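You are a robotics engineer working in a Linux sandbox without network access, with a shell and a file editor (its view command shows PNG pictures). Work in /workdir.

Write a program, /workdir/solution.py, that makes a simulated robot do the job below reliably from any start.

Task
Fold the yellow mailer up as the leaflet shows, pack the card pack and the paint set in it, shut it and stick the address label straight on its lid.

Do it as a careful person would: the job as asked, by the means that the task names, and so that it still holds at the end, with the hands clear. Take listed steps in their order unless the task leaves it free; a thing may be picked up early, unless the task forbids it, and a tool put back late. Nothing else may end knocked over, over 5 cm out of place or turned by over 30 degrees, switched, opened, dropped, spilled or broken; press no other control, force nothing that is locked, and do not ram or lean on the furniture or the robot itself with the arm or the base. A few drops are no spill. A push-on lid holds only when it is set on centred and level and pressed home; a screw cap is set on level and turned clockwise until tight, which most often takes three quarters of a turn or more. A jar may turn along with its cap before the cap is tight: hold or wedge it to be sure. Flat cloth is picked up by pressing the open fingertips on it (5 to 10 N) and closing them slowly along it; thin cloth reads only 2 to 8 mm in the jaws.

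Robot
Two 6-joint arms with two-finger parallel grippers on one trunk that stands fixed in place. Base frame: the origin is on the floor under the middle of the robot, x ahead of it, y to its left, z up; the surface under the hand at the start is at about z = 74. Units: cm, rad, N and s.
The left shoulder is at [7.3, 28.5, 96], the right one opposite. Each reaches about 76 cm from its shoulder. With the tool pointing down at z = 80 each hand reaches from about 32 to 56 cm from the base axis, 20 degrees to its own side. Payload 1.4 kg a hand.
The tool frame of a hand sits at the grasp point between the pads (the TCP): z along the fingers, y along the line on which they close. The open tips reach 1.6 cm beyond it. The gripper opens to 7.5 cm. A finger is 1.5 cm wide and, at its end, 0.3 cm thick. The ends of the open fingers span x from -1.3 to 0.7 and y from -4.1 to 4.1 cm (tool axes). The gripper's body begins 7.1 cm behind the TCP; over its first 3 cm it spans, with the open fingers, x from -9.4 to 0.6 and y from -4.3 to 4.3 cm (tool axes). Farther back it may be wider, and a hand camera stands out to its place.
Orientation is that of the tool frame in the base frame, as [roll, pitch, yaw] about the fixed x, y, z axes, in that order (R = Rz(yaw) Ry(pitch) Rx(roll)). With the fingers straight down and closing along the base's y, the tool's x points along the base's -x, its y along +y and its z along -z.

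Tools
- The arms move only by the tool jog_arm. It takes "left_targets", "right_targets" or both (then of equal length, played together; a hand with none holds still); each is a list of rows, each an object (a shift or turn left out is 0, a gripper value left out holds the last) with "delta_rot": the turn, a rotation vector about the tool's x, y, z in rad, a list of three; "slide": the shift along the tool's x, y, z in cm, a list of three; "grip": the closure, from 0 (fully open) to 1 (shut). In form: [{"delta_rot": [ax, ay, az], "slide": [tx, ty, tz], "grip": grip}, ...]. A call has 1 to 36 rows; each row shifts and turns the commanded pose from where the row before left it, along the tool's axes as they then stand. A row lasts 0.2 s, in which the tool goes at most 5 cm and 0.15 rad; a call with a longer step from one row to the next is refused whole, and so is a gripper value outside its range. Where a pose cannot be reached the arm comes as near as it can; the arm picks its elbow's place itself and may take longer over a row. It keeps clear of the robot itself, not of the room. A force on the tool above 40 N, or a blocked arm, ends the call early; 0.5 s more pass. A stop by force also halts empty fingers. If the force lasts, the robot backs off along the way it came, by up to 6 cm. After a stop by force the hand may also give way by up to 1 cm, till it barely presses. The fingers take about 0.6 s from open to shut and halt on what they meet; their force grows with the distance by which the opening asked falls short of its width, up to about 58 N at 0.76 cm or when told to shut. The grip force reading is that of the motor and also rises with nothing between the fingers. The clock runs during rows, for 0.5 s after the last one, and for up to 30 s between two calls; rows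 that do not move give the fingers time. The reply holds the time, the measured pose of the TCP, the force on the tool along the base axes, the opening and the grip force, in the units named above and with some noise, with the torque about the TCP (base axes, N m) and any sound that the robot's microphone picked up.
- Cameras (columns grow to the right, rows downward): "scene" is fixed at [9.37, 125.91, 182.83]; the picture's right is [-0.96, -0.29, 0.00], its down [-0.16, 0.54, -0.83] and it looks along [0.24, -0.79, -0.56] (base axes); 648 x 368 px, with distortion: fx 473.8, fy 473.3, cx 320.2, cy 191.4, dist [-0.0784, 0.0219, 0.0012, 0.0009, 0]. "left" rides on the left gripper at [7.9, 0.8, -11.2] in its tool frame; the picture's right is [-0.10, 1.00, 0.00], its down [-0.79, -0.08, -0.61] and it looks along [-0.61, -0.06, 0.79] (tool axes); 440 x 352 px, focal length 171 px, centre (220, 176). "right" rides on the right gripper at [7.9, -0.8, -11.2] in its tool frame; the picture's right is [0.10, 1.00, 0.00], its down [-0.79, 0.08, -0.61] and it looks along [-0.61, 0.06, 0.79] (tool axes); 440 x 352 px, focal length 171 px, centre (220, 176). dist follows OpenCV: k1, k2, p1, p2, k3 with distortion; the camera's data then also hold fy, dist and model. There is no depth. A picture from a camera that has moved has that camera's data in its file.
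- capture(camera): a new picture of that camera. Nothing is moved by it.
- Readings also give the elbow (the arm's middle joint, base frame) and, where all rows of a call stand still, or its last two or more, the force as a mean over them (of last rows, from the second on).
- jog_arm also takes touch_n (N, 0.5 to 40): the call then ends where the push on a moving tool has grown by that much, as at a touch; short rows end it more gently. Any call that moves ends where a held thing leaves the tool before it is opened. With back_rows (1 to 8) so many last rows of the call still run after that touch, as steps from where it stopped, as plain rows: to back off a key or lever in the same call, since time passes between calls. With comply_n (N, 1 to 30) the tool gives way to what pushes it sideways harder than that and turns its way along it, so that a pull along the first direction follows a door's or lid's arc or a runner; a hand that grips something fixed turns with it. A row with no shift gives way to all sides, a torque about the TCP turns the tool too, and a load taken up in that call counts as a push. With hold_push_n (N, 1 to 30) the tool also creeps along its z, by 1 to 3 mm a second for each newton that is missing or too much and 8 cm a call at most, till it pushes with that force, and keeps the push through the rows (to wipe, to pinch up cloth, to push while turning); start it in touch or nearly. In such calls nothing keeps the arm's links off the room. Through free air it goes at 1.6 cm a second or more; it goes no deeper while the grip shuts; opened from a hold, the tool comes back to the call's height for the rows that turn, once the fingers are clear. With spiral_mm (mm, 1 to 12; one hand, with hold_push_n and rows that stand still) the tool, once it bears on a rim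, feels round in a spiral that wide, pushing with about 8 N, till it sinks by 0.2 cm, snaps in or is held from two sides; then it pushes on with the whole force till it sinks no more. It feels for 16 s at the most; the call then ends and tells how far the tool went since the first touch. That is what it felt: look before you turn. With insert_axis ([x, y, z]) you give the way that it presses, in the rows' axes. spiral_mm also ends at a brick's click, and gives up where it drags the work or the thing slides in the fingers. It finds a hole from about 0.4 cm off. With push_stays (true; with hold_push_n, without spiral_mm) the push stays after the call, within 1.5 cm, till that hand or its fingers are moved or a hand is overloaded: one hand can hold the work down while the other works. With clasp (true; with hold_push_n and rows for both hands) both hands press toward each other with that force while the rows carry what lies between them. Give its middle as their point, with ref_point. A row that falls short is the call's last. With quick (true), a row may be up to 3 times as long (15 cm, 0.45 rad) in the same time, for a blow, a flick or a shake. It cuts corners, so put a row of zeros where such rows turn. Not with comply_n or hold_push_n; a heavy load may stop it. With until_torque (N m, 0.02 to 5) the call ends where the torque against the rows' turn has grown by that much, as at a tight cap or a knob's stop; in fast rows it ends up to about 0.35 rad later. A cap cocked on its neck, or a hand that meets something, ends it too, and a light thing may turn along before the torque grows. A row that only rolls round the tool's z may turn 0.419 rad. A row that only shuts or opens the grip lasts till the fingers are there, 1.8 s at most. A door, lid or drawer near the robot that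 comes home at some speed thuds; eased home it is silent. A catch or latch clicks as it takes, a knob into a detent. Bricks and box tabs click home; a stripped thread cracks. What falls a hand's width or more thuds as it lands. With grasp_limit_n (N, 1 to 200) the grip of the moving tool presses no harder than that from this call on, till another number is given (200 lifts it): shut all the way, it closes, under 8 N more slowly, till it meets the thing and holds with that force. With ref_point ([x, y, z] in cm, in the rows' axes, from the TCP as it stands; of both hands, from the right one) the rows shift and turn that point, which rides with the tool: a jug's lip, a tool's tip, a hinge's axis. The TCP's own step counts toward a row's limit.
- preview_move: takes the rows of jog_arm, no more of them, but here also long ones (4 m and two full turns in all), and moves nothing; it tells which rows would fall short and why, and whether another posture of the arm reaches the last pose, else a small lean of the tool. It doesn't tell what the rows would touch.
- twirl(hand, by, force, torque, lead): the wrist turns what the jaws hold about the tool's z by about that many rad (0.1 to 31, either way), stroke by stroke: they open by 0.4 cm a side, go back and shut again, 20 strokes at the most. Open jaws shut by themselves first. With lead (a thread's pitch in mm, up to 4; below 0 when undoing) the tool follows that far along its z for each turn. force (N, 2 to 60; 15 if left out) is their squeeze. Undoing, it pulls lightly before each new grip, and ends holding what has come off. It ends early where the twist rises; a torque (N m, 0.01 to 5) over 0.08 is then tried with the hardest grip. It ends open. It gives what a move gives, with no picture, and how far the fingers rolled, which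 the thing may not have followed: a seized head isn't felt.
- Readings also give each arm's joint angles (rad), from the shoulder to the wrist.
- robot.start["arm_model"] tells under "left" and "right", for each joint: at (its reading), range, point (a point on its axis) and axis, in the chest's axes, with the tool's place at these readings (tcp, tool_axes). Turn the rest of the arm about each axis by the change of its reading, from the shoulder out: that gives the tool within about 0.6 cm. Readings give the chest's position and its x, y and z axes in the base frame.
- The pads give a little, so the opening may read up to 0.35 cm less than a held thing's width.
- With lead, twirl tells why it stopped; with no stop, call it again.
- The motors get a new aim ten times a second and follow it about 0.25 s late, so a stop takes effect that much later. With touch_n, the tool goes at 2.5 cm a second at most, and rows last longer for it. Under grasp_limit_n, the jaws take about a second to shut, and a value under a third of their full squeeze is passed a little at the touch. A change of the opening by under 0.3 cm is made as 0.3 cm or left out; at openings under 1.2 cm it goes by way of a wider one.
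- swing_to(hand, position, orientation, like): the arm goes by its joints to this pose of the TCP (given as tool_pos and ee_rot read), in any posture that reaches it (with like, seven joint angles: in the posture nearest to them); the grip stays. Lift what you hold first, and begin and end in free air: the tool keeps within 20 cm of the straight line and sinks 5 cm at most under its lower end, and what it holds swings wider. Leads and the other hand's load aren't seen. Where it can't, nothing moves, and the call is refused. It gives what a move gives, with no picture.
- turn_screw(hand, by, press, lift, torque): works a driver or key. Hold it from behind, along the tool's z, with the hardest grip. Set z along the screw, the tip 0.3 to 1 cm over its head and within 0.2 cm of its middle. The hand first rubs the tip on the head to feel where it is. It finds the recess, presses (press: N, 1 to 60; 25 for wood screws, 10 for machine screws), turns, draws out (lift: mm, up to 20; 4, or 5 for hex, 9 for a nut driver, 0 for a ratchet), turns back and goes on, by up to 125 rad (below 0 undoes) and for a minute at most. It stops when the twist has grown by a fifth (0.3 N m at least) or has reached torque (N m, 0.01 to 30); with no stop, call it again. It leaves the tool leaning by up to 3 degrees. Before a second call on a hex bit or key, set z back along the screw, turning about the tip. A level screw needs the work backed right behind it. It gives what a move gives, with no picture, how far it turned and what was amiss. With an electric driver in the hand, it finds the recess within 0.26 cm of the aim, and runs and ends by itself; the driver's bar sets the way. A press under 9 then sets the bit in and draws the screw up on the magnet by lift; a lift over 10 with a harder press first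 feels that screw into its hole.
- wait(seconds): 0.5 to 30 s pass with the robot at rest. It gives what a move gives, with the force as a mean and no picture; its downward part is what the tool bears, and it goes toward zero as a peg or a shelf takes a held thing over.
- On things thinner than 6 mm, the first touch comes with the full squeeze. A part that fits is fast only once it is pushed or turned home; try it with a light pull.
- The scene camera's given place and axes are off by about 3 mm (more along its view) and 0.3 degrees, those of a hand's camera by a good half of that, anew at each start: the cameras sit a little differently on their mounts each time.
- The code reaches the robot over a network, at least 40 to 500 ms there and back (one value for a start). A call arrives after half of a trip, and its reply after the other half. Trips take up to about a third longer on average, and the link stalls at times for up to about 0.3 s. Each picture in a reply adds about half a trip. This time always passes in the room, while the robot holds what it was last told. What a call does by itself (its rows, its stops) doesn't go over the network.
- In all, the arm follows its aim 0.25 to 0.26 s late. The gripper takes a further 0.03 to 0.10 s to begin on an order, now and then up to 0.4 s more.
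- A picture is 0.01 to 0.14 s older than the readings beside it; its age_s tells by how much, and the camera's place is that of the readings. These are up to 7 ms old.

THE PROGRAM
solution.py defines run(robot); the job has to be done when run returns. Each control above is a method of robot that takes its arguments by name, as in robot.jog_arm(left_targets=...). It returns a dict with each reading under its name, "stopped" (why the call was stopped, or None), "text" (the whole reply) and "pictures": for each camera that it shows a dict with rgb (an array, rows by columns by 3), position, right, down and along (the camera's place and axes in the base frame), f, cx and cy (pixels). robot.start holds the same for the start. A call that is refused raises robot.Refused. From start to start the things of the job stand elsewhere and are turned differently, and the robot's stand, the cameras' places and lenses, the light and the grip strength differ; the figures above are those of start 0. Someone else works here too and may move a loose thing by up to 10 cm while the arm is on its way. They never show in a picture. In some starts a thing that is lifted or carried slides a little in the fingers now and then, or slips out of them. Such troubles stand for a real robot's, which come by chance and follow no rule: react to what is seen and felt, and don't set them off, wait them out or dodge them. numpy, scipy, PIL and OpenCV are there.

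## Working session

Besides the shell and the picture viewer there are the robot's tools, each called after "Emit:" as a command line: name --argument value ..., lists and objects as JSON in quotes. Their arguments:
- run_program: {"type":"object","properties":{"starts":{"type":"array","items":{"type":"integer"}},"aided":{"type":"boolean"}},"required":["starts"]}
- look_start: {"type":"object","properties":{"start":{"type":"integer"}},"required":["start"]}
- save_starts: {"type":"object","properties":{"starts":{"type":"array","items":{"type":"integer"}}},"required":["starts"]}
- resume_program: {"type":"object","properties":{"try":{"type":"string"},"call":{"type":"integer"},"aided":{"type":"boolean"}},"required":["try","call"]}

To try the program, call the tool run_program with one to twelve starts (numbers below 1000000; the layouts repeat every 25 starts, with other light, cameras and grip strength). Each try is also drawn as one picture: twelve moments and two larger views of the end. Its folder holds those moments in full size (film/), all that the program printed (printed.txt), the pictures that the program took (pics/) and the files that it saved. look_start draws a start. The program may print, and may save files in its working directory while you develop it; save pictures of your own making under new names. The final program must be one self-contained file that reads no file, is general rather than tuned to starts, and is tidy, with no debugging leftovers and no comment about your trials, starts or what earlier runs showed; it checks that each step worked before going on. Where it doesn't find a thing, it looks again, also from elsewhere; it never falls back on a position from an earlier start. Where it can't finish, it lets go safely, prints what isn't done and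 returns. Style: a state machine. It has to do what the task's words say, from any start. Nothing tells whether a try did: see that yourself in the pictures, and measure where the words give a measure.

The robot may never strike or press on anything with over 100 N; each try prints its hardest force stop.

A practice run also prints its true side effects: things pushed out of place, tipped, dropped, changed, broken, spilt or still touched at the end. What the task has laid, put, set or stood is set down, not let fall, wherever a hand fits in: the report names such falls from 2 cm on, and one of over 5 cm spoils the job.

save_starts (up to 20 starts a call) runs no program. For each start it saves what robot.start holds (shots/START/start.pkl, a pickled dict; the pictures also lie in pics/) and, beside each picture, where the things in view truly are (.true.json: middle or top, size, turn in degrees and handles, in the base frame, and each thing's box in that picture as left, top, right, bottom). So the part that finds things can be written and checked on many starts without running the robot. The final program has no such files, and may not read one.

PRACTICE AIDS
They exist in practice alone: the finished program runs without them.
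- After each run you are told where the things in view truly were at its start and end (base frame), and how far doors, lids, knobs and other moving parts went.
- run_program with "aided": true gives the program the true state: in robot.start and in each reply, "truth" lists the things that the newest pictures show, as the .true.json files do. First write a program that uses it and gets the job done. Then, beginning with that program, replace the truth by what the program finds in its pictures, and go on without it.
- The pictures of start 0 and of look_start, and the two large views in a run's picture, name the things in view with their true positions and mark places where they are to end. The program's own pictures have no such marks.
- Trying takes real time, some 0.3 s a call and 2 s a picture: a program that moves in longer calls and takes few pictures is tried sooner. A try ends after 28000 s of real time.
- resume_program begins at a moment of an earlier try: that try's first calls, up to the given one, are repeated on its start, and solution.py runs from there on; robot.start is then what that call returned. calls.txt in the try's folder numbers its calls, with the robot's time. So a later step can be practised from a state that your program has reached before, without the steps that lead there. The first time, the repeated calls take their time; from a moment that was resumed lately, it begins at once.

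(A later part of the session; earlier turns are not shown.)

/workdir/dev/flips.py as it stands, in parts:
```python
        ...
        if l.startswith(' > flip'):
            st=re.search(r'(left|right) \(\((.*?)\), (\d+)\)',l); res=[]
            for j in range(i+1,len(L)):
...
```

```bash
cd /workdir; sed -n 1,290p src/c_see.py
```

```text
# ---------------------------------------------------------------- pictures

def ramp(value, low, high):
    return np.clip((value - low) / (high - low), 0, 1)


def climb(score, x, steps, rounds):
    """Pattern search for the highest score, halving the steps each round."""
    x, best = np.array(x, float), score(x)
    for step in np.multiply.outer(0.5 ** np.arange(rounds), np.r_[np.diag(steps), -np.diag(steps)]):
        for _ in range(12):
            before = best
            for move in step:
                value = score(x + move)
                if value > best:
                    x, best = x + move, value
            if best == before:
                break
    return x, best


class View:
    """A picture, its camera's pose, and how far that pose may be off (rad, cm)."""

    def __init__(self, picture, camera, doubt=(0.003, 0.08)):
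        self.picture, self.camera, self.doubt = picture, camera, doubt
        self.rgb = cv2.GaussianBlur(picture['rgb'].astype(np.float32), (0, 0), 0.5)
        r, g, b = cv2.split(self.rgb)
        self.yellow = np.maximum(np.minimum(r, g) - b, 0)
        self.card = ramp(self.yellow / (g + 10), 0.36, 0.48)
        dark = (g - r < 0.13 * g + 5) & (b - r < 0.35 * r + 8) & (self.card == 0) & (r + g < np.where(r > 1.15 * g, 130, 220))
        self.dark = cv2.morphologyEx(dark.astype(np.float32), cv2.MORPH_OPEN, np.ones((4, 4)))
        self.clear = self.unblocked = 1 - cv2.dilate(self.dark, np.ones((5, 5)))

    def project(self, points):
        lens = self.picture
        local = apply(inv(self.camera), points)
        xy = local[..., :2] / np.maximum(local[..., 2:], 0.3)
        if 'dist' in lens:
            k1, k2, p1, p2 = lens['dist'][:4]
            r = np.minimum(np.sum(xy * xy, -1, keepdims=True), 2)
            xy = xy * (1 + k1 * r + k2 * r * r + 2 * (xy @ (p2, p1))[..., None]) + r * (p2, p1)
        return xy * (lens['f'], lens.get('fy', lens['f'])) + (lens['cx'] - 0.5, lens['cy'] - 0.5)

    @staticmethod
    def at(layer, pixels):
        return map_coordinates(layer, [pixels[..., 1], pixels[..., 0]], order=1, prefilter=False)

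    def cover(self, shapes):
        """The pixels that convex shapes, each given by its corners, cover."""
        mask = np.zeros(self.card.shape, np.uint8)
        for corners in np.clip(self.project(shapes) * 8, -3e4, 3e4).round().astype(np.int32):
            cv2.fillConvexPoly(mask, cv2.convexHull(corners), 1, shift=3)
        return mask

    def total(self, layer, shapes):
        mask = self.cover(shapes)
        return cv2.mean(layer, mask)[0] * cv2.countNonZero(mask)

    def ignore(self, shapes):
        """Take no notice of the pixels that some shapes cover."""
        hidden = self.cover(shapes)
        self.dark, self.clear = np.maximum(self.dark, hidden), self.clear * (1 - hidden)

    @cached_property
    def card_votes(self):
        return (2 * self.card - 1) * (1 - self.dark)

    @cached_property
    def halves(self):
        """At half size: the card's tone (1 where it lies flat), where there is card, and what is clear."""
        yellow, card, clear = (cv2.resize(layer, None, fx=0.5, fy=0.5, interpolation=cv2.INTER_AREA)
                               for layer in (self.yellow, self.card, self.clear))
        level = float(np.quantile(np.r_[yellow[card * clear > 0.9], 120], 0.8))
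        return np.minimum(yellow / level, 1.15) * np.minimum(2 * card + 0.3, 1), card, clear


# ---------------------------------------------------------------- following the mailer

def edge_marks():
    """Marks along the panels' edges and the base's slots: panel, place, outward normal, crease (or -1)."""
    marks = []
    for index, (name, (parent, _, _, outline)) in enumerate(PANELS.items()):
        for a, b in zip(outline, np.roll(outline, -1, 0)):
            length = np.linalg.norm(b - a)
            normal = np.cross(vec(*(b - a), 0) / length, Z)
            for t in np.arange(0.35, length - 0.3, 0.5):
                x, y = a + (b - a) * t / length
                beyond = beside_panels((vec(x, y, 0) + 0.03 * normal)[None, None])[:, 0] < 0
                other = NAMES[beyond.argmax()] if beyond.any() else None
                crease = -1 if other is None else index if other == parent else NAMES.index(other)
                notch, tab = y < -11 and abs(x) < 1.3, abs(x) > 21.9 and 1.9 < abs(y) < 4.4
                if not notch and not tab:
                    marks.append((index, (x, y, CARD / 2), normal, crease, beyond.argmax()))
    for s, t, edge, y in product((1, -1), (1, -1), (1, -1), (2.4, 2.9, 3.4, 3.9)):
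        marks.append((0, (8.65 * s - 0.21 * edge, t * y, CARD / 2), edge * X, -1, 0))
    return map(np.array, zip(*marks))


def lineage(name):
    return [] if name is None else [name] + lineage(PANELS[name][0])


OWNER, MARK, OUTWARD, ON_CREASE, NEIGHBOUR = edge_marks()
ON_SLOT = (OWNER == 0) & (ON_CREASE < 0) & (np.abs(MARK[:, 1]) < 5)
CARRIES = np.array([[name in lineage(other) for other in NAMES] for name in NAMES])
CORNERS = np.array([np.resize(np.c_[outline, np.full(len(outline), CARD / 2)], (10, 3)) for *_, outline in PANELS.values()])
Edges = namedtuple('Edges', 'points pixels normals length alone')


def sight_lines(frames, eye, points):
    """For each panel and point: whether the line of sight meets the panel, and how far behind it the point is."""
    eye, local = in_frames(frames, eye[None]), in_frames(frames, points)
    above, below = eye[..., 2] - CARD / 2, local[..., 2] - CARD / 2
    share = above / np.where(np.abs(above - below) < 1e-6, 1e-6, above - below)
    return (share > 0) & (beside_panels(eye + (local - eye) * share[..., None]) < 0.1), -below * np.sign(above)


def edges_in(view, mailers, marks):
    """How marks appear to a camera, for several states of the mailer.

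    A hidden mark has no length; one that is `alone` has no card next to it in the picture."""
    frames, eye = np.array([mailer.frames for mailer in mailers]), view.camera[:3, 3]
    bends = np.array([[mailer.angles[name] for name in NAMES] + [90] for mailer in mailers])
    R, origin = frames[..., :3, :3][:, OWNER[marks]], frames[..., :3, 3][:, OWNER[marks]]
    points, outward = (np.einsum('hnij,nj->hni', R, v[marks]) for v in (MARK, OUTWARD))
    face = np.sign(np.sum((eye - origin) * R[..., 2], -1, keepdims=True) - CARD / 2)
    points, run = points + origin + face * R[..., 2] * CARD / 2, face * np.cross(R[..., 2], outward)
    pixels = view.project(points)
    along = view.project(points + 0.5 * run) - pixels
    length = np.linalg.norm(along, axis=-1) + 1e-6
    met, behind = sight_lines(frames, eye, points)
    shown = (apply(inv(view.camera), points)[..., 2] > 2) & ~np.any(met & (behind > 0.2), 1)
    shown &= np.abs(bends[:, ON_CREASE[marks]]) > 35
    sight = (eye - points) / np.linalg.norm(eye - points, axis=-1, keepdims=True)
    creased = frames[..., :3, 2][:, np.where(ON_CREASE < 0, OWNER, NEIGHBOUR)[marks]]
    shown = shown * ramp(np.minimum(*(np.abs(np.sum(sight * normal, -1)) for normal in (R[..., 2], creased))), 0.08, 0.3)
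    shown = shown * np.where(face[..., 0] * R[..., 2, 2] < -0.2, 0.5, 1)
    aside = np.cross(run, sight)
    alone = ~sight_lines(frames, eye, points + 0.5 * aside / np.linalg.norm(aside, axis=-1, keepdims=True))[0].any(1)
    return Edges(points, pixels, along[..., ::-1] * (-1, 1) / length[..., None], np.minimum(length, 6) * shown,
                 alone | ON_SLOT[marks])


def contrast(view, edges, offsets, reach):
    """Step in yellow across edges at offsets (px), its level, whether card lies as it should, and no robot."""
    def layer(values, by):
        return view.at(values, edges.pixels[..., None, :] + (offsets + by)[:, None] * edges.normals[..., None, :])

    inner, outer, within, beyond = (layer(view.yellow, -reach), layer(view.yellow, reach),
                                    layer(view.card, -2), layer(view.card, 2))
    card = np.where(edges.alone[..., None], within * (1 - 0.9 * beyond),
                    np.maximum(within, beyond) * (1 + np.minimum(within, beyond)) / 2)
    return np.abs(inner - outer), np.maximum(inner, outer) + 15, card, layer(view.clear, 0)


def support(views, mailers, marks):
    """How well pictures bear out the marks, and how well they could, for several states of the mailer."""
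    found = possible = 0
    for view in views:
        edges = edges_in(view, mailers, marks)
        step, level, card, clear = (a[..., 0] for a in contrast(view, edges, np.zeros(1), 2))
        votes = card * (1.3 * ramp(step / level, 0.05, 0.25) + 0.7) - 1
        found, possible = found + np.sum(votes * clear * edges.length, 1), possible + np.sum(clear * edges.length, 1)
    return found, possible


def footprint(view, outlines):
    """The pixels, at half size, of a convex solid whose outlines are given in the camera's frame."""
    lens, mask = view.picture, np.zeros(view.halves[0].shape, np.uint8)
    along = np.roll(outlines, -1, 1) - outlines
    crossings = outlines + along * np.clip((0.5 - outlines[..., 2:]) / (along[..., 2:] + 1e-9), 0, 1)
    points = np.r_[outlines, crossings].reshape(-1, 3)
    points = points[points[:, 2] > 0.49]
    if len(points):
        pixels = (points[:, :2] / points[:, 2:] * lens['f'] + (lens['cx'], lens['cy'])) / 2 - 0.5
        cv2.fillConvexPoly(mask, cv2.convexHull((pixels * 8).round().astype(np.int32)), 1, shift=3)
    return mask > 0


def paint(view, frames, which, canvas=None):
    """Add panels to a canvas of nearness and tone: upright faces are darker, and cut edges darker still."""
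    lens, shape = view.picture, view.halves[0].shape
    down, right = ((2 * np.arange(n, dtype=np.float32) + 1 - lens[c]) / lens['f'] for n, c in zip(shape, ('cy', 'cx')))
    nearness, tone = canvas = np.zeros((2, *shape), np.float32) if canvas is None else canvas.copy()
    for index in np.flatnonzero(which):
        M = inv(view.camera) @ frames[index]
        corners, normal = apply(M, CORNERS[index]), M[:3, 2] * -np.sign(M[:3, 2] @ M[:3, 3] + CARD / 2)
        faces = np.array([corners + normal * CARD / 2, corners - normal * CARD / 2])
        a, b, c = (normal / (normal @ corners[0])).tolist()
        far, near = (1 / np.maximum((corners[:, 2].max(), corners[:, 2].min()), 0.5)).tolist()
        plane = np.clip(a * right + (b * down[:, None] + c), far, near)
        shown = footprint(view, faces) & (plane > nearness)
        nearness[shown] = plane[shown]
        tone[shown] = np.where(footprint(view, faces[:1])[shown], 0.72 + view.camera[:3, :3] @ normal @ (-0.1, 0, 0.26), 0.4)
    return canvas


def mismatch(view, tone):
    """The steps that are left in a picture when a painting is taken from it; soft shadows count for little."""
    def steps(layer):
        return cv2.norm(layer[1:], layer[:-1], cv2.NORM_L1) + cv2.norm(layer[:, 1:], layer[:, :-1], cv2.NORM_L1)

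    seen, card, clear = view.halves
    rest = (seen - tone) * clear
    coarse, fine = (cv2.GaussianBlur(layer, (0, 0), 0.7) for layer in (rest, rest * card * (tone > 0)))
    return 0.17 * steps(cv2.pyrDown(coarse)) + 0.11 * steps(fine)


def scan(views, mailer, name, expected, former, spread):
    """A flap's likeliest angle and its doubt. It is near the expected angle, or else on the way from its former one."""
    low, high = max(min(expected, former) - 3.5 * spread, -14), min(max(expected, former) + 3.5 * spread, 172)
    angles = expected + 4 * np.arange(min((low - expected) // 4, 0), max((high - expected) // 4, 0) + 1)
    mailers, moving = [mailer.but({name: angle}) for angle in angles], CARRIES[NAMES.index(name)]
    lowest = np.array([apply(other.frames, CORNERS)[moving, :, 2].min() for other in mailers])
    costs = np.zeros(len(angles))
    for view in views:
        still = paint(view, mailer.frames, ~moving)
        mismatches = [mismatch(view, paint(view, other.frames, moving, still)[1]) for other in mailers]
        far = np.linalg.norm(apply(mailer.flap(name), 3 * Y) - view.camera[:3, 3])
        costs += min(far / 20, 2) * (mismatches - 0.05 * support([view], mailers, moving[OWNER])[0])
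    costs += 15 * np.maximum(min(TABLE - 0.1, lowest.max()) - lowest, 0)
    prior = (1 + ((angles - expected) / spread) ** 2 / 3) ** -2 + 0.012 * ((angles - former) * (angles - expected) <= 0)
    odds = prior * np.exp(-4 * np.arcsinh((costs - costs.min()) / 4))
    best = np.average(angles, weights=odds * (np.abs(angles - angles[odds.argmax()]) < 5))
    return best, np.sqrt(np.average((angles - best) ** 2, weights=odds))


def match(view, mailer, reach):
    """Marks that find an edge within reach (px): panels, points, misses (px), their gradients and weights."""
    edges = Edges(*(a[0] for a in edges_in(view, [mailer], slice(None))))
    offsets = np.arange(-reach, reach + 0.1, 0.5)
    step, level, card, clear = contrast(view, edges, offsets, 1)
    rows = np.arange(len(step))
    best = np.clip(np.argmax(step / level.max(1)[:, None] * card * clear * (1 - 0.5 * (offsets / reach) ** 2), 1), 1, len(offsets) - 2)
    a, b, c = (step[rows, best + k] for k in (-1, 0, 1))
    misses = offsets[best] + np.clip((c - a) / (4 * np.maximum(2 * b - a - c, 1e-3)), -0.5, 0.5)
    slopes = np.stack([np.sum((view.project(edges.points + 0.1 * axis) - edges.pixels) * edges.normals, 1) * 10
                       for axis in (X, Y, Z)], 1)
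    noise = np.hypot(0.5, np.where(ON_CREASE < 0, 0.06, 0.15) * np.linalg.norm(slopes, axis=1))
    weights = ramp(b / level[rows, best], 0.06, 0.3) * (card * clear)[rows, best] * edges.length / 16 / noise ** 2
    weights /= 1 + (misses / np.maximum(2 * noise, reach / 3)) ** 2
    used = weights > 0
    return OWNER[used], edges.points[used], misses[used], slopes[used], weights[used]


def snap(views, mailer, spreads, slide, reaches):
    """Fit the mailer, and the cameras within their doubt, to the edges. Also gives the fit's information matrix."""
    prior = np.r_[0.1 * slide, slide, slide, np.radians(spreads), np.repeat([view.doubt for view in views], 3)]
    total, first = np.zeros(len(prior)), 3 + len(NAMES)
    for reach in reaches:
        flaps = mailer.frames @ CREASES
        normal, pull = np.diag(prior ** -2.0), -total / prior ** 2
        for i, view in enumerate(views):
            owners, points, misses, slopes, weights = match(view, mailer, reach)
            R, eye = view.camera[:3, :3], view.camera[:3, 3]
            J = np.zeros((len(points), len(prior)))
            J[:, :3] = np.c_[np.cross(points - mailer.place[:3, 3], slopes)[:, 2], slopes[:, :2]]
            J[:, 3:first] = CARRIES.T[owners] * np.sum(
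                np.cross(points[:, None] - flaps[:, :3, 3], slopes[:, None]) * flaps[:, :3, 0], -1)
            J[:, first + 6 * i:][:, :6] = -np.c_[np.cross(points - eye, slopes) @ R, slopes @ R]
            normal, pull = normal + J.T * weights @ J, pull + J.T @ (weights * misses)
        x = np.linalg.solve(normal, pull)
        total += x
        place = flat_pose(*mailer.place[:2, 3] + x[1:3], yaw_of(mailer.place) + np.degrees(x[0]))
        mailer = Mailer(place, {name: mailer.angles[name] + np.degrees(d) for name, d in zip(NAMES, x[3:])})
        for view, change in zip(views, x[first:].reshape(-1, 6)):
            view.camera = view.camera @ twist(change)
    return mailer, normal


def silhouette(views, mailer):
    shapes = apply(mailer.frames, CORNERS)
    return sum(view.total(view.card_votes, shapes) for view in views)


def best_place(score, spots, yaws, step):
    """The highest scoring (x, y, yaw), sought from the best of some spots for each of some yaws."""
    starts = [max(((*spot, yaw) for spot in spots), key=score) for yaw in yaws]
    tops = sorted((climb(score, x, (step, step, 8), 2) for x in starts), key=lambda found: found[1])[-3:]
    return max((climb(score, x, (step / 4, step / 4, 2), 3) for x, _ in tops), key=lambda found: found[1])


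def search(views, mailer, spots, yaws):
    """The mailer in the place where its outline covers most card and least else."""
    x, _ = best_place(lambda x: silhouette(views, mailer.but({'place': flat_pose(*x)})), spots, yaws, 3)
    return mailer.but({'place': flat_pose(*x)})
```

```bash
cd /workdir; sed -n 290,322p src/c_see.py; echo 59; W=140 dev/part 072_start59 "CK.*fold the first ears" | sed -E 's/ fit ([-0-9. ]+) off [-0-9. ]+°/ \1/' | head -24;  echo 69; grep -E "^== CK|^Could" runs/072_start69/out.txt | tail -n +9 | sed -E 's/(== CK [0-9]+ [a-z ]+ t=[0-9]+).*/\1/' | cut -c1-110
```

```text
def agreement(views, mailer):
    """How well pictures bear out the mailer's edges; about 0.4 when it is right."""
    found, possible = support(views, [mailer], slice(None))
    return found[0] / (possible[0] + 60)


def locate(views, mailer, spreads, reaches):
    """The mailer in the place that its edges show; its flaps may be off by their spreads, but stay as they are."""
    return mailer.but({'place': snap(views, mailer, np.minimum(spreads, 8), 1.0, reaches)[0].place})


def track(views, mailer, former, spreads):
    """The mailer as pictures show it, and the doubt left in each flap's angle, from a guess and its former state."""
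    cameras, guesses, doubts = [view.camera for view in views], [], np.zeros(len(NAMES))

    def misplaced(x):
        return mailer.but({'place': mailer.place @ flat_pose(*x, 0)})

    shift = climb(lambda x: silhouette(views, misplaced(x)) - 30 * x @ (x * (1, 1, 0.1)), np.zeros(3), (1, 1, 3), 3)[0]
    for guess in [mailer] + [misplaced(shift)] * int(np.abs(shift * (1, 1, 0.3)).max() > 0.4):
        for view, camera in zip(views, cameras):
            view.camera = camera
        guess = locate(views, guess, spreads, (12, 8, 5, 4))
        guesses.append((agreement(views, guess), guess, [view.camera for view in views]))
    _, guess, fitted = max(guesses, key=lambda found: found[0])
    for _ in range(3):
        for view, camera in zip(views, fitted):
            view.camera = camera
        before = guess
        for index, name in enumerate(NAMES):
            if spreads[index] > 3:
59
== CK 263 fold the first ears in t=470 Ri=52 Rbe=58 fr=90 Rfe=-35 Lfe=-35 Lbe=71 Li=70
 > sweep a flap round left ((0.2/-0.2, 0.42, -30), (1.6, 4), 148) cost 1.0 k5 fr/finger0:2.0 reach:3.3
#264 l [-12.9 -7.4 6.4] F-1,3,1 o0.00 
 LOOK #266 0.36 | fr=90 Rbe=58 Ri=52 Lfe=-35 Lbe=71 Li=70 | ERR Lfe 0>0(-35) 
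#267 l [-5.1 -4.8 2 ] F1,1,1 o0.00 fr=82 Lfe=-41 
#269 l [-10.3 -2.3 7.5] F0,-2,-0 o0.00 
 LOOK #271 0.32 | fr=82 Rfe=-35 Rbe=58 Lfe=-41 Lbe=71 Li=70 | ERR Rfe 0>0(-35) Lfe 87>91(-41) ?Lfe10 
#272 l [-11.8 -1.6 10.8] F0,-4,0 o0.00 Lfe=-35 
 LOOK #273 0.12 0.15 | fr=82 Rfe=-35 Rbe=58 Ri=52 Lfe=-35 Lbe=71 Li=70 | ERR Rfe 0>0(-35) Lfe 87>87(-35) ?Lfe10 
#274 l [-10.9 -3.2 9.8] F-0,-1,-2 o0.00 
 LOOK #275 0.20 | fr=82 Rfe=-35 Rbe=58 Ri=52 Lfe=-35 Lbe=71 Li=70 | ERR Rfe 0>0(-35) Lfe 87>87(-35) ?Lfe30 
 > sweep a flap round left ((0.4/-0.2, 0, 0), (0, 4), 152) cost 1.2 k0 reach:2.1 Li/finger0:5.6
#276 l [-13.3 9.3 7.4] F-1,0,1 o0.00 
 LOOK #278 0.40 | fr=82 Rbe=58 Lbe=71 Li=70 | ERR  ?Lfe18 
#279 l [-5.4 9 1.4] F0,-0,1 o0.00 Lbe=169 b 0.2 -0.4 -0.1 -0° 
#281 l [-11.3 9 8.3] F-1,6,-1 o0.00 Lbe=94 b 0.1 -0.4 -0.1 -0° 
 LOOK #283 0.44 | fr=82 Rbe=58 Lbe=93 Li=70 | ERR  ?Lfe16 
#284 l [-13.9 -0.4 9.7] F-2,3,-0 o0.00 b 0.0 -0.5 -0.1 -0° 
 LOOK #285 0.44 | fr=82 Rbe=58 Lfe=-35 Lbe=93 Li=70 | ERR Lfe 98>113(-35) ?Lfe14 
#286 l [-13.5 -0.2 11.1] F3,-4,0 o0.00 
 LOOK #287 0.41 | fr=82 Rbe=58 Lfe=-35 Lbe=93 Li=70 | ERR Lfe 98>90(-35) ?Lfe12 
== CK 287 raise the first side wall t=512 Ri=52 Rbe=58 fr=82 Rfe=-35 Lfe=-35 Lbe=93 Li=70
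69
== CK 218 make room to fold the first side t=430
== CK 218 stand the front wall up t=430
== CK 232 fold the first ears in t=456
== CK 256 raise the first side wall t=506
== CK 272 raise the back wall t=538
Could not raise the back wall: no room to pinch a flap.
== CK 281 make room to fold the first side t=555
== CK 281 raise the back wall t=555
Could not raise the back wall: no room to pinch a flap.
== CK 283 make room to fold the first side t=555
== CK 283 raise the back wall t=555
Could not raise the back wall: no room to pinch a flap.
== CK 285 make room to fold the first side t=555
== CK 285 raise the back wall t=555
Could not raise the back wall: no room to pinch a flap.
== CK 287 make room to fold the first side t=555
== CK 287 raise the back wall t=555
Could not raise the back wall: no room to pinch a flap.
```

```bash
cd /workdir; n=$(grep -n "CK 272" runs/072_start69/out.txt | cut -d: -f1); dev/sh 072_start69 $n,$((n+22))p 200; echo 53;  grep -E "^== CK|^Could|SLIDE|stopped" runs/072_start53/out.txt | sed -E 's/(== CK [0-9]+ [a-z ]+ t=[0-9]+).*/\1/' | cut -c1-130 | head -50
```

```text
== CK 272 raise the back wall t=538
#273 r [5.8 2.3 7.3] 0.3° F-1,1,-1 o0.00 
  best [ 4.4  0.1 -0.3 -0.3 -0.3] left ((5, 15, 1), 2.4, 109, (fr=89)) Lfe/finger0:-0.3 trunk/body:10.4
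Could not raise the back wall: no room to pinch a flap.
#274 l [-7 -2.1 11.2] 0.1° F-0,-1,-1 o2.52 
#275 l [-9.2 -2.6 17.6] 0.3° F1,3,-0 o2.52 
#276 r [5.8 2.5 7.4] 0.4° F2,-2,0 o2.52 
#277 r [9.7 1.8 13.2] 0.4° F-0,1,-0 o2.52 
#278 l [-27.5 -13.8 19.4] 0.3° F-1,2,1 o0.00 
#279 r [30 1.4 19.6] 0.2° F-1,1,-1 o0.00 
 LOOK #281 fit 0.39 off 0.06 0.09 -0.2° | Rfe=-32 Rbe=62 Ri=58 Lfe=-32 Lo=48 Lr=-2 Li=26 | ERR Lfe 170>169(-32) Rfe 0>0(-32) 
== CK 281 make room to fold the first side t=555
 EFFORTS 38 -0 -105: x3 | 37 0 -90: x3 | 37 3 -90: x3 | 37 6 -90: x3 | 37 0 -100: x3 | 37 0 -80: x3 | 37 3 -100: x3 | 37 3 -80: x3 | 37 -3 -85: x3 | 37 6 -100: x3 | 37 6 -80: x3 | 37 -3 -95: x3 | 37 9
== CK 281 raise the back wall t=555
  best [ 5.   1.  -0.2 -0.2 -0.2] left ((5, 15, 1), 2.4, 82.4, (fr=89)) Lfe/finger0:-0.2 trunk/body:9.7
Could not raise the back wall: no room to pinch a flap.
 LOOK #283 fit 0.39 off 0.11 0.06 -0.2° | Rfe=-32 Rbe=62 Ri=58 Lfe=-32 Lo=48 Lr=-2 Li=26 | ERR Lfe 169>168(-32) Rfe 0>0(-32) 
== CK 283 make room to fold the first side t=555
 EFFORTS 38 -0 -105: x3 | 37 0 -90: x3 | 37 3 -90: x3 | 37 6 -90: x3 | 37 0 -100: x3 | 37 0 -80: x3 | 37 3 -100: x3 | 37 3 -80: x3 | 37 -3 -85: x3 | 37 6 -100: x3 | 37 6 -80: x3 | 37 -3 -95: x3 | 37 9
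== CK 283 raise the back wall t=555
  best [ 4.7  1.1 -0.2 -0.2 -0.2] left ((5, 15, 1), 2.4, 101, (fr=89)) Lfe/finger0:-0.2 trunk/body:10.6
Could not raise the back wall: no room to pinch a flap.
 LOOK #285 fit 0.39 off 0.08 0.07 -0.2° | Rfe=-32 Rbe=62 Ri=58 Lfe=-32 Lo=48 Lr=-2 Li=26 | ERR Lfe 168>168(-32) Rfe 0>0(-32) 
53
== CK 0 find the mailer t=0
== CK 5 calibrate the arms t=6
== CK 64 make room to crease t=147
 SLIDE 36.5 -7.4 -33 > 38.0 -4.0 -100 4
== CK 95 crease the front wall t=198
== CK 133 crease the right back ear t=254
== CK 148 crease the left back ear t=282
#157 297s r [-10.5 7.7 2.7] m[-0.98 -0.27 0.56] 3.1° F [0 -2 3] o4.62 Lbe=22 |box -0.1 0.1 0.0 2° t0 stopped in row 16 (right hand
== CK 176 crease the right inner wall t=328
== CK 206 crease the left inner wall t=375
#225 402s l [-20.6 -2.4 2.3] m[-0.21 -0.4 0.91] 0.6° F [0 1 -0] o4.50 stopped in row 3 (left hand): the force on the tool passed i
Could not crease the left inner wall: stopped in row 3 (left hand): the force on the tool passed its limit at 40 N (the readings a
== CK 230 make room to crease t=408
== CK 230 crease the left inner wall t=408
Could not crease the left inner wall: a pose was out of reach.
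== CK 239 make room to crease t=426
== CK 239 crease the left inner wall t=426
Could not crease the left inner wall: a pose was out of reach.
== CK 247 make room to crease t=442
== CK 247 crease the left inner wall t=442
Could not crease the left inner wall: the flap is not between the fingers.
== CK 265 make room to crease t=469
== CK 265 crease the left inner wall t=469
#277 490s l [-11.9 -3.7 2 ] m[0.24 -1.7 -1.43] 4.7° F [-2 -0 0] o0.00 Lo=-0 Lr=-1 |box 2.1 -1.1 0.0 -2° t0 stopped in row 18 (left
Could not crease the left inner wall: stopped in row 18 (left hand): the held thing left the tool; the commanded pose is now the m
```

```bash
cd /workdir; n=$(grep -n "CK 206" runs/072_start53/out.txt | cut -d: -f1); dev/sh 072_start53 $n,$((n+78))p 165; grep -h "force on the tool passed" runs/072_start53/out.txt | head -1 | cut -c1-500
```

```text
== CK 206 crease the left inner wall t=375
 > flip a flap left ((-2, -12, -1), 48) cost 1.2 k1 feeder/finger9:2.0 Lbe/finger9:3.0
#207 r [25.5 -1.8 19.4] 0.3° F-1,1,-1 o0.00 
#208 l [-18.9 -1.9 5.7] 0.1° F-0,-1,1 o7.50 
 LOOK #210 fit 0.46 off 0.07 -0.07 -0.4° | fr=59 Ri=68 Lbe=63 | ERR  
#211 l [-18.8 -1.8 1.1] 0.4° F1,-1,1 o7.50 
#212 l [-19 -1.9 0.9] 0.4° F0,1,1 o7.50 
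#213 l [-19 -2.1 0.8] 0.4° F0,-1,2 o7.50 
#214 l [-19 -2.2 0.8] 0.4° F-1,-2,0 o7.50 
#215 l [-19.4 -1.9 0.6] 3.0° F7,-2,26 o7.42 
#216 l [-19.6 -1.7 0.6] 3.6° F0,-1,27 o6.45 b -0.4 0.0 0.0 -0° 
#218 l [-18.3 -2 3.2] 3.4° F-4,-3,21 o5.72 Li=53 b -0.4 0.0 0.0 -0° 
#219 l [-19.2 -2 5.5] 0.2° F0,2,-1 o7.50 Li=22 
 LOOK #221 fit 0.46 off -0.04 -0.01 -0.3° | fr=59 Ri=68 Lbe=63 Li=22 | ERR  
 > pinch a flap left ((-2, -25, -1), 2.4, 77.7, (Li=140)) cost 3.6 k1 feeder/finger9:0.9 Lfe/finger0:5.1
#222 l [-21.5 -4 5.6] 0.6° F-0,-0,-1 o6.00 
 LOOK #224 fit 0.42 off -0.03 -0.04 -0.7° | fr=59 Ri=68 Lbe=63 Li=22 | ERR  
#225 l [-20.6 -2.4 2.3] 0.6° F0,1,-0 o4.50 stopped in row 3 (left hand): the force on the tool passed its limit at 40 
Could not crease the left inner wall: stopped in row 3 (left hand): the force on the tool passed its limit at 40 N (the readings are from after the stop); the comman
#226 l [-19.5 -2.5 2.7] 2.3° F3,-2,3 o6.95 
#227 l [-21.6 -5.4 8.5] 0.6° F0,-0,-1 o6.97 
#228 l [-32.6 -10.2 19.5] 0.2° F1,-1,-1 o0.00 
 LOOK #230 fit 0.37 off 0.04 -0.01 -0.4° | Rbe=62 Ri=68 Li=22 | ERR  
== CK 230 make room to crease t=408
 EFFORTS 36 -4 -98: 4.5 | 38 -4 -90: 3.2 | 38 -7 -90: 1.0 | 38 -4 -100: 2.4 | 38 -4 -80: 3.1
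== CK 230 crease the left inner wall t=408
 > pinch a flap left ((-2, -25, -1), 2.4, 77.1, (Li=140)) cost 3.6 k1 feeder/finger9:0.9 Lfe/finger0:5.1
#231 l [-25.7 -18.8 17.4] 28.0° F-1,1,1 o3.45 a pose was out of reach
Could not crease the left inner wall: a pose was out of reach.
#232 l [-30.1 -24.8 25.2] 16.5° F1,-1,-0 o3.85 a pose was out of reach
#233 l [-34.6 -14.6 27.2] 16.0° F2,-2,-2 o0.00 
 LOOK #235 fit 0.35 off -0.03 0.02 -0.8° | fr=59 Rbe=62 Ri=68 Li=22 | ERR  ?Rbe10 ?Lbe10 
#236 r [16 11.5 11.6] 0.2° F1,-1,1 o0.00 
 LOOK #237 fit 0.41 off -0.07 0.03 -0.6° | fr=59 Rbe=62 Ri=68 Li=22 | ERR  ?Lbe10 
#238 r [-7.7 12.6 10.9] 0.5° F2,-3,0 o0.00 
 LOOK #239 fit 0.45 off -0.06 0.07 -0.5° | fr=59 Rbe=62 Ri=68 Lbe=63 Li=22 | ERR  
== CK 239 make room to crease t=426
 EFFORTS 37 -4 -98: 3.3
== CK 239 crease the left inner wall t=426
 > pinch a flap left ((-2, -25, -1), 2.4, 80, (Li=140)) cost 3.3 k1 feeder/finger9:1.2 Lfe/finger0:4.9
#240 r [26 -1.4 19.5] 0.2° F-1,2,1 o0.00 
#241 l [-25.8 -21.7 19.1] 32.0° F-2,2,0 o4.65 a pose was out of reach
Could not crease the left inner wall: a pose was out of reach.
#242 l [-29.4 -25.5 24.6] 12.7° F-1,-1,-2 o4.65 a pose was out of reach
#243 l [-34.4 -13.1 24.4] 12.1° F1,-1,-2 o0.00 
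 LOOK #245 fit 0.34 off 0.01 0.05 -0.8° | fr=59 Rbe=62 Ri=68 Li=22 | ERR  ?Lbe10 
#246 l [-16.3 3.1 11.9] 6.8° F-1,-3,-1 o0.00 
 LOOK #247 fit 0.49 off 0.05 0.03 -0.5° | fr=59 Rbe=62 Ri=68 Lbe=63 Li=22 | ERR  
== CK 247 make room to crease t=442
 EFFORTS 36 -4 -98: 4.5 | 38 -4 -90: 3.2 | 38 -7 -90: 1.0 | 38 -4 -100: 2.3 | 38 -4 -80: 3.1
== CK 247 crease the left inner wall t=442
 > pinch a flap left ((-2, -25, -1), 2.4, 77.2, (Li=140)) cost 3.6 k1 feeder/finger9:0.9 Lfe/finger0:5.1
#248 l [-22.1 -6.7 8 ] 5.8° F0,2,0 o4.65 
 LOOK #250 fit 0.46 off -0.01 -0.04 -0.7° | fr=59 Ri=68 Lbe=63 Li=22 | ERR  
#251 l [-20.9 -4.4 3 ] 4.9° F-1,-2,0 o4.65 
#252 l [-20.7 -3.5 2.9] 3.2° F-1,-2,1 o4.65 
#253 l [-20.8 -3.3 2.9] 3.0° F0,-2,0 o4.65 
#254 l [-20.7 -3.3 2.9] 3.0° F0,-1,1 o4.65 
#255 l [-20.5 -3.3 2.7] 3.4° F2,1,0 o2.85 b 0.6 0.2 0.0 1° 
#256 l [-21.1 -3.4 2.6] 3.3° F1,2,-1 o1.65 b 0.5 0.2 0.0 1° 
#257 l [-17.3 -3.6 6.2] 3.0° F-0,-1,-0 o0.00 Li=18 b 0.9 0.3 0.0 2° 
Could not crease the left inner wall: the flap is not between the fingers.
#259 l [-17.6 -5 7.9] 3.2° F-1,1,-0 o2.50 b 0.9 0.3 0.0 2° 
#260 l [-18.9 -7.7 14.2] 3.2° F1,1,-2 o2.50 b 0.9 0.3 0.0 2° 
#261 l [-33.4 -11.5 21.8] 4.4° F1,-2,-2 o0.00 b 0.9 0.3 0.0 2° 
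 LOOK #263 fit 0.37 off 0.06 -0.01 -0.4° | Rbe=62 Ri=68 Li=18 | ERR  ?Lbe9 ?Li17 
#264 l [-28.8 -10.3 11.8] 3.8° F-0,-0,1 o0.00 
 LOOK #265 fit 0.48 off -0.02 -0.12 -0.4° | Rbe=62 Ri=68 Li=18 | ERR  
== CK 265 make room to crease t=469
 EFFORTS 36 -5 -97: 3.8
== CK 265 crease the left inner wall t=469
 > pinch a flap left ((-2, -25, -1), 2.4, 74.4, (Li=140)) cost 3.4 k1 feeder/finger9:1.1 Lfe/finger0:5.4
#266 l [-22.2 -5.7 6.7] 3.4° F-0,0,1 o4.60 
 LOOK #268 fit 0.44 off 0.13 -0.08 -0.9° | fr=59 Ri=68 Lbe=62 Li=18 | ERR  
#269 l [-20.8 -3.5 2.6] 2.8° F-1,-2,2 o4.60 
#270 l [-20.7 -2.4 2.5] 1.5° F-1,-3,1 o4.60 
#271 l [-20.8 -2.4 2.5] 1.3° F-0,-1,0 o4.60 
#272 l [-20.8 -2.4 2.5] 1.4° F-1,-1,2 o4.60 
#273 l [-20.7 -2.4 2.1] 1.6° F1,0,1 o2.25 b 0.9 0.4 0.0 2° 
#225 402s l [-20.6 -2.4 2.3] m[-0.21 -0.4 0.91] 0.6° F [0 1 -0] o4.50 stopped in row 3 (left hand): the force on the tool passed its limit at 40 
```

```bash
cd /workdir; grep -rhoE ".{0,200}short by.{0,300}" runs/0*/out.txt runs/0*/printed.txt 2>/dev/null | head -4 | cut -c1-520; ls runs/072_start53 | grep -vE "pkl" ; sed -n '231,233p' runs/072_start53/calls.txt | cut -c1-300; grep -c "out of reach" runs/07[0-2]_*/out.txt | grep -v ":0"
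```

```text
#15 l tip [-13.66   1.21  15.33] lag [0. 0. 0.] F [-1.7 -2.2 -2. ] o 0.0  left hand out of reach, approached as far as the arm can: row 4 (row 4: the arm would meet the other arm; short by 3.0 cm and 0.087 rad) fw=16 | box 0.0 0.0 0.2 0
#16 l tip [-10.72   2.36  10.09] lag [0. 0. 0.] F [-0.4 -0.7  0.9] o 0.0  left hand out of reach, approached as far as the arm can: row 5 (row 5: the arm would meet the other arm; short by 1.0 cm and 0.017 rad) fw=16 | box 0.0 0.0 0.2 0
#17 r tip [  5.19 -10.47   5.23] lag [0. 0. 0.] F [-0.8  1.8 -1.1] o 4.35  right hand out of reach, approached as far as the arm can: row 1 (row 1: the arm would meet the other arm; short by 0.5 cm and 0.07 rad) fw=16 | box 0.0 0.0 0.2 0
#19 r tip [  5.16 -10.61   5.04] lag [0. 0. 0.] F [-1.4  2.3 -0.1] o 4.35  right hand out of reach, approached as far as the arm can: row 1 (row 1: the arm would meet the other arm; short by 0.5 cm and 0.105 rad) fw=16 | box 0.0 0.0 0.2 0
calls.txt
film
film.png
out.txt
pics
printed.txt
solution.py
231 411.4 s jog_arm
232 413.8 s jog_arm
233 415.8 s jog_arm
runs/070_start1/out.txt:6
runs/070_start15/out.txt:3
runs/072_start53/out.txt:6
runs/072_start55/out.txt:2
runs/072_start59/out.txt:1
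runs/072_start66/out.txt:9
```

```bash
cd /workdir; sed -n '/^# -* the arm/,/^# -* the mailer/p' src/a_geo.py | head -150; grep -n "^# ---" src/a_geo.py
```

```text
14:# ---------------------------------------------------------------- geometry
128:# ---------------------------------------------------------------- arm model
227:# ---------------------------------------------------------------- the mailer
```

```bash
cd /workdir; sed -n 128,226p src/a_geo.py; grep -rhoE "\(row [0-9]+: [^;]*;" runs/0*/out.txt runs/0*/printed.txt 2>/dev/null | sed -E 's/row [0-9]+: //; s/[0-9.]+/N/g' | sort | uniq -c | sort -rn | head; n=$(grep -n "CK 552" runs/072_start66/out.txt | cut -d: -f1); dev/sh 072_start66 $n,$((n+23))p 140
```

```text
# ---------------------------------------------------------------- arm model

TIP = 1.6
OPEN = 7.5
LIMITS = np.array([[-2.58, 3.02], [-1.536, 2.06], [0.035, 3.054],
                   [-1.536, 1.536], [0.035, 3.107], [-2.06, 2.06]])
STIFFNESS = vec(80, 80, 80, 10, 10, 10)
FRICTION = np.radians([0.15, 0.5, 0.35, 0.3, 0.28, 0.33])
FLANGE = np.array([[0, 0, 1], [0, 1, 0], [-1, 0, 0.0]])
HAND = vec(16.63, 0, -4.4)
UPPER, FORE, WRIST = 26.4, vec(24.5, 0, 6), 7.4


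def chain(side, q):
    """Tool poses, joint places and joint axes; side is +1 (left) or -1."""
    q = np.moveaxis(q, -1, 0)
    R = rot(2, -side * q[0])
    root = vec(6, 30 * side, 96) + 0 * R[..., 0]
    shoulder, across, vertical = root + 2 * R[..., 0], R[..., 1], R[..., 2]
    R = R @ rot(1, q[1])
    elbow = shoulder + UPPER * R[..., 2]
    R = R @ rot(1, q[2] - np.pi / 2)
    pitch = elbow + R @ FORE
    R = R @ rot(1, q[3])
    wrist, up = pitch + WRIST * R[..., 0], R[..., 2]
    R = R @ rot(2, side * (q[4] - np.pi / 2)) @ rot(0, -side * q[5])
    places = np.stack([root, shoulder, elbow, pitch, wrist, wrist], -2)
    axes = np.stack([-side * vertical, across, across, across, side * up, -side * R[..., 0]], -2)
    return pose(R @ FLANGE, wrist + R @ HAND), places, axes


def inverse(side, M):
    """Joint angles for tool poses, and by how much the arm is short of full stretch."""
    R = M[..., :3, :3] @ FLANGE.T
    x, y, z = np.moveaxis(M[..., :3, 3] - R @ HAND - vec(6, 30 * side, 96), -1, 0)
    bearing = np.arctan2(y, x)
    L = rot(2, -bearing) @ R
    yaw, pitch = np.arcsin(np.clip(L[..., 1, 0], -1, 1)), np.arctan2(-L[..., 2, 0], L[..., 0, 0])
    N = rot(2, -yaw) @ rot(1, -pitch) @ L
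    out, up = np.hypot(x, y) - 2 - WRIST * np.cos(pitch), z + WRIST * np.sin(pitch)
    fore, reach = np.hypot(FORE[0], FORE[2]), np.hypot(out, up)
    bend = np.arccos(np.clip((reach ** 2 - UPPER ** 2 - fore ** 2) / (2 * UPPER * fore), -1, 1))
    q1 = np.arctan2(out, up) - np.arctan2(fore * np.sin(bend), UPPER + fore * np.cos(bend))
    q2 = bend + np.arctan2(FORE[2], FORE[0])
    q = np.stack([-side * bearing, q1, q2, pitch - q1 - q2 + np.pi / 2,
                  side * yaw + np.pi / 2, -side * np.arctan2(N[..., 2, 1], N[..., 1, 1])], -1)
    return q, UPPER + fore - reach


def torques(side, q, force, point, moment=(0, 0, 0)):
    """Joint torques (N m) that exert a force at a point, and a moment."""
    _, places, axes = chain(side, q)
    return np.sum(axes * (np.cross((point - places) / 100, force) + moment), axis=1)


def weight_torques(side, q):
    M, P, axes = chain(side, q)
    centres = np.array([(P[1] + P[2]) / 2, (P[2] + P[3]) / 2, P[3], P[4], apply(M, (-4, 0, -9))])
    weights = vec(1.3, 1.0, 0.45, 0.4, 0.9) * 0.098
    carried = np.array([[1, 1, 1, 1, 1], [1, 1, 1, 1, 1], [0, 1, 1, 1, 1],
                        [0, 0, 0, 1, 1], [0, 0, 0, 0, 1], [0, 0, 0, 0, 1]]) * weights
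    lever = carried @ centres - carried.sum(1)[:, None] * P
    return axes[:, 1] * lever[:, 0] - axes[:, 0] * lever[:, 1]


def true_pose(side, q, errors, load=0.0):
    """Where the tool is. The errors: joint offsets, camera mount, stand, sag (six of each)."""
    middle = pose(None, (37, 0, TABLE))
    M = chain(side, q + errors[:6] + errors[18:24] * (weight_torques(side, q) - load))[0]
    return middle @ twist(errors[12:18]) @ inv(middle) @ M


# Balls (x, y, z, radius) that cover one finger and the rest of a hand.
FINGER = np.array([[0, .2, .3, .45], [-1, .2, 0, .4], [0, .4, -1.5, .6], [-2, .4, -1.6, .5],
                   [0, .6, -3.2, .7], [-3, .6, -3.2, .7], [-1.5, .7, -3.5, .7],
                   [-.3, .9, -5.2, 1], [-3, .9, -5.3, 1], [-5.6, .9, -5.3, 1],
                   [-.5, 1.1, -7, 1.1], [-4.4, 1.1, -7, 1.1], [-8.3, 1.1, -7, 1.1]])
BODY = np.array([[x, y, -8.8, 1.8] for x in (-1.1, -4.4, -7.7) for y in (-2.6, 0, 2.6)]
                + [[-4.4, 0, -12.5, 3.5], [7.9, 1, -11.5, 2], [7.9, -1, -11.5, 2],
                   [4.8, 0, -12, 1.3], [2, 0, -12, 1.3]])


HAND_BALLS = np.vstack([FINGER, FINGER * (1, -1, 1, 1), BODY])
JAW_TRAVEL = np.repeat([Y / 2, -Y / 2, 0 * Y], (len(FINGER), len(FINGER), len(BODY)), axis=0)
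RADII = np.r_[HAND_BALLS[:, 3], 5.6, 3.8, 3.8, 4.5, 4.3, 4.8, 4.0]
FINGERS = 2 * len(FINGER)


def arm_balls(side, M, opening):
    """Centres of the balls that cover a hand, its wrist and its forearm."""
    _, places, axes = chain(side, inverse(side, M)[0])
    elbow, pitch, wrist = np.moveaxis(places[..., 2:5, :], -2, 0)
    up, back = side * axes[..., 4, :], (elbow - pitch) / np.linalg.norm(FORE)
    links = [wrist + 3 * up, wrist - 2.5 * up, pitch - 3 * side * axes[..., 3, :], pitch,
             (pitch + wrist) / 2 + 4 * up, pitch + 6 * back, pitch + 12 * back]
    hand = apply(M, HAND_BALLS[:, :3] + np.multiply.outer(opening, JAW_TRAVEL))
    return np.concatenate([hand, np.stack(links, -2)], -2)


     30 (the arm would meet the other arm;
      7 (joint N at its end (N is at the shoulder);
      4 (the arm would meet the robot's body;
== CK 552 raise the second side wall t=960
 > pinch a flap right ((2, 25, 1), 2.4, 68.1, (Ro=48 Ri=48, Ro=96 Ri=0)) cost 1.9 k4 other:2.5 tu/finger12:3.5
#553 r [19.7 -4.6 9.2] 0.3° F-0,2,-1 o4.59 
 LOOK #555 fit 0.35 off -0.06 -0.04 0.1° | Rfe=96 Ri=68 | ERR Rfe 86>80(96) 
#556 r [17.7 -2.2 4.5] 0.2° F0,-2,1 o4.59 
#557 r [17.9 -1.9 4.2] 0.1° F-1,-2,1 o4.59 
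#558 r [17.3 -1.7 3.7] 0.3° F-1,-1,2 o0.57 
#559 r [17.5 -1.8 3.6] 0.7° F-1,-1,2 o0.27 Ri=67 
#560 r [17.5 -1.8 3.6] 0.6° F-1,-1,1 o0.22 
#562 r [8.5 -1.6 10.5] 0.8° F8,-0,-1 o0.22 Ri=4 Ro=91 b -0.3 0.2 0.0 0° 
#563 r [15.9 -1.7 8.1] 0.5° F-2,-2,-2 o0.22 Ri=10 Rr=-2 Ro=48 Rbe=82 
#564 r [15.9 -1.8 8.3] 0.6° F-2,-2,-0 o3.00 Ri=22 Ro=44 
#565 r [19.5 -4.8 13.5] 0.4° F-0,1,-0 o3.00 ba=85 
 LOOK #567 fit 0.29 off -0.03 0.02 0.2° | Ri=22 | ERR Ri 7>7(22) li -3>-11(-1) ?Rfe13 
#568 r [14.4 -19 13.5] 34.2° F1,2,1 o0.05 a pose was out of reach
Could not raise the second side wall: a pose was out of reach.
#569 r [15.5 -19.2 12.4] 4.8° F-0,1,0 o0.05 a pose was out of reach
#570 l [-9.3 -1.1 1.9] 0.9° F2,2,-0 o3.40 Lr=78 b 0.1 -0.4 0.0 1° 
#571 l [-9.5 -6.3 6.5] 3.0° F2,2,-1 o3.40 b -0.1 -1.0 -0.1 2° 
#572 r [19.7 -12.9 18 ] 5.4° F-0,-1,-1 o0.00 b -0.1 -1.0 -0.1 2° 
#573 l [-41 -13.8 20 ] 3.9° F0,2,0 o0.00 Ro=42 b -2.1 -1.4 -0.1 -6° 
 LOOK #575 fit 0.52 off 0.28 0.01 -0.0° | Rfe=96 Rbe=82 Ro=42 Ri=22 | ERR Ri 7>8(22) Ro 49>48(42) ?Rbe11 
#576 r [9.5 -0.7 7.4] 3.4° F2,-1,1 o0.00 
 LOOK #577 fit 0.39 off 0.03 0.00 -0.2° | Rfe=96 Rbe=82 Ro=42 Ri=22 | ERR Ri 7>7(22) Ro 49>49(42) li -11>-7(-0) 
```

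```bash
cd /workdir; grep -rhE "short by" runs/0*/out.txt runs/0*/printed.txt 2>/dev/null | grep -oE "(left|right) hand out of reach.*" | sed -E 's/ f[a-z]+=.*//; s/\| box.*//' | awk '{print length($0) " " $0}' | sort -rn | head -5 | cut -c1-520; grep -rhE "commanded" runs/0*/out.txt runs/0*/printed.txt 2>/dev/null | grep -oE "[^#]{0,110}commanded.{0,80}" | sed -E 's/[0-9.]+/N/g; s/left|right/H/g' | grep -oE "(stopped|out of).*" | sort | uniq -c | sort -rn | head -8 | cut -c1-260; for r in 070_start1 070_start15 072_start59; do grep -A3 "out of reach" runs/$r/out.txt | grep "^#" | sed -E 's/ F \[[^]]*\]//' | cut -c1-110 | head -6; done
```

```text
176 left hand out of reach, approached as far as the arm can: row 6 (row 6: the arm would meet the robot's body; short by 1.2 cm and 0.035 rad) stops so far: 2, the hardest at 40 N
148 right hand out of reach, approached as far as the arm can: row 11 (row 11: joint 4 at its end (1 is at the shoulder); short by 2.1 cm and 0.052 rad)
146 right hand out of reach, approached as far as the arm can: row 6 (row 6: joint 4 at its end (1 is at the shoulder); short by 0.4 cm and 0.087 rad)
146 right hand out of reach, approached as far as the arm can: row 1 (row 1: joint 4 at its end (1 is at the shoulder); short by 0.8 cm and 0.087 rad)
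144 right hand out of reach, approached as far as the arm can: row 2 (row 2: joint 4 at its end (1 is at the shoulder); short by 2.1 cm and 0.0 rad)
     34 stopped in row N (H hand): the held thing H the tool; the commanded p
     33 stopped in row N (H hand): the arm was blocked; the commanded pose is no
     26 stopped in row N (H hand): the held thing H the tool; the commanded 
     19 stopped in row N (H hand): the arm was blocked; the commanded pose is n
     11 stopped in row N (H hand): the held thing H the tool; the commanded pose is now the measured one
      5 stopped in row N (H hand): the held thing H the tool; the commanded pose is now the measured oneN
      3 stopped in row N (H hand): the arm was blocked; the commanded pose is now the measured one stops so far: N
      3 stopped in row N (H hand): the arm was blocked; the commanded pose is now the measured one
#188 334s l [-19.1 -2.2 0.5] m[-0.18 -0.19 0.27] 1.6° o7.42 a pose was out of reach
#189 335s l [-19.1 -2.2 0.5] m[-0.01 0 -0 ] 0.1° o7.42 
#190 336s l [-19.1 -2.2 0.5] m[0.18 2.94 -6.36] 0.1° o7.42 a pose was out of reach
#191 339s l [-29.7 -6.8 17.3] m[-0.93 -1.58 -2.19] 10.3° o0.00 |box -0.9 -0.8 0.0 0° t0 
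#199 349s l [-19 -2.2 0.6] m[-0.07 -0.17 0.36] 0.7° o7.41 a pose was out of reach
#200 350s l [-19 -2.2 0.6] m[-0 0 -0.01] 0.0° o7.42 
#104 223s l [-4.1 -9 0.4] m[0.36 -0.16 0.2 ] 1.8° o7.46 a pose was out of reach
#105 224s l [-4.1 -9 0.4] m[-0 0 -0.01] 0.0° o7.46 
#106 225s l [-4.2 -9 0.4] m[1.58 0.21 -6.78] 0.1° o7.46 a pose was out of reach
#107 229s l [-31.6 0.6 18.8] m[-0.97 -0.93 -0.69] 9.4° o0.00 |box -0.7 0.2 0.0 -1° t0 
#494 828s r [11.2 -1.9 8.2] m[-1.69 3.93 -3.75] 1.5° o5.51 lag5.9/0.03 a pose was out of reach
#495 830s l [-8.9 -0.4 2.5] m[0.1 -0.57 -0.48] 1.6° o3.33 fr=83 
#496 832s l [-8.7 -5 7.6] m[0.23 -0.08 -0.28] 0.5° o3.33 
#497 836s r [26.3 12.6 15 ] m[-1.89 3.94 -4.51] 3.0° o0.00 lag6.0/0.04 
```

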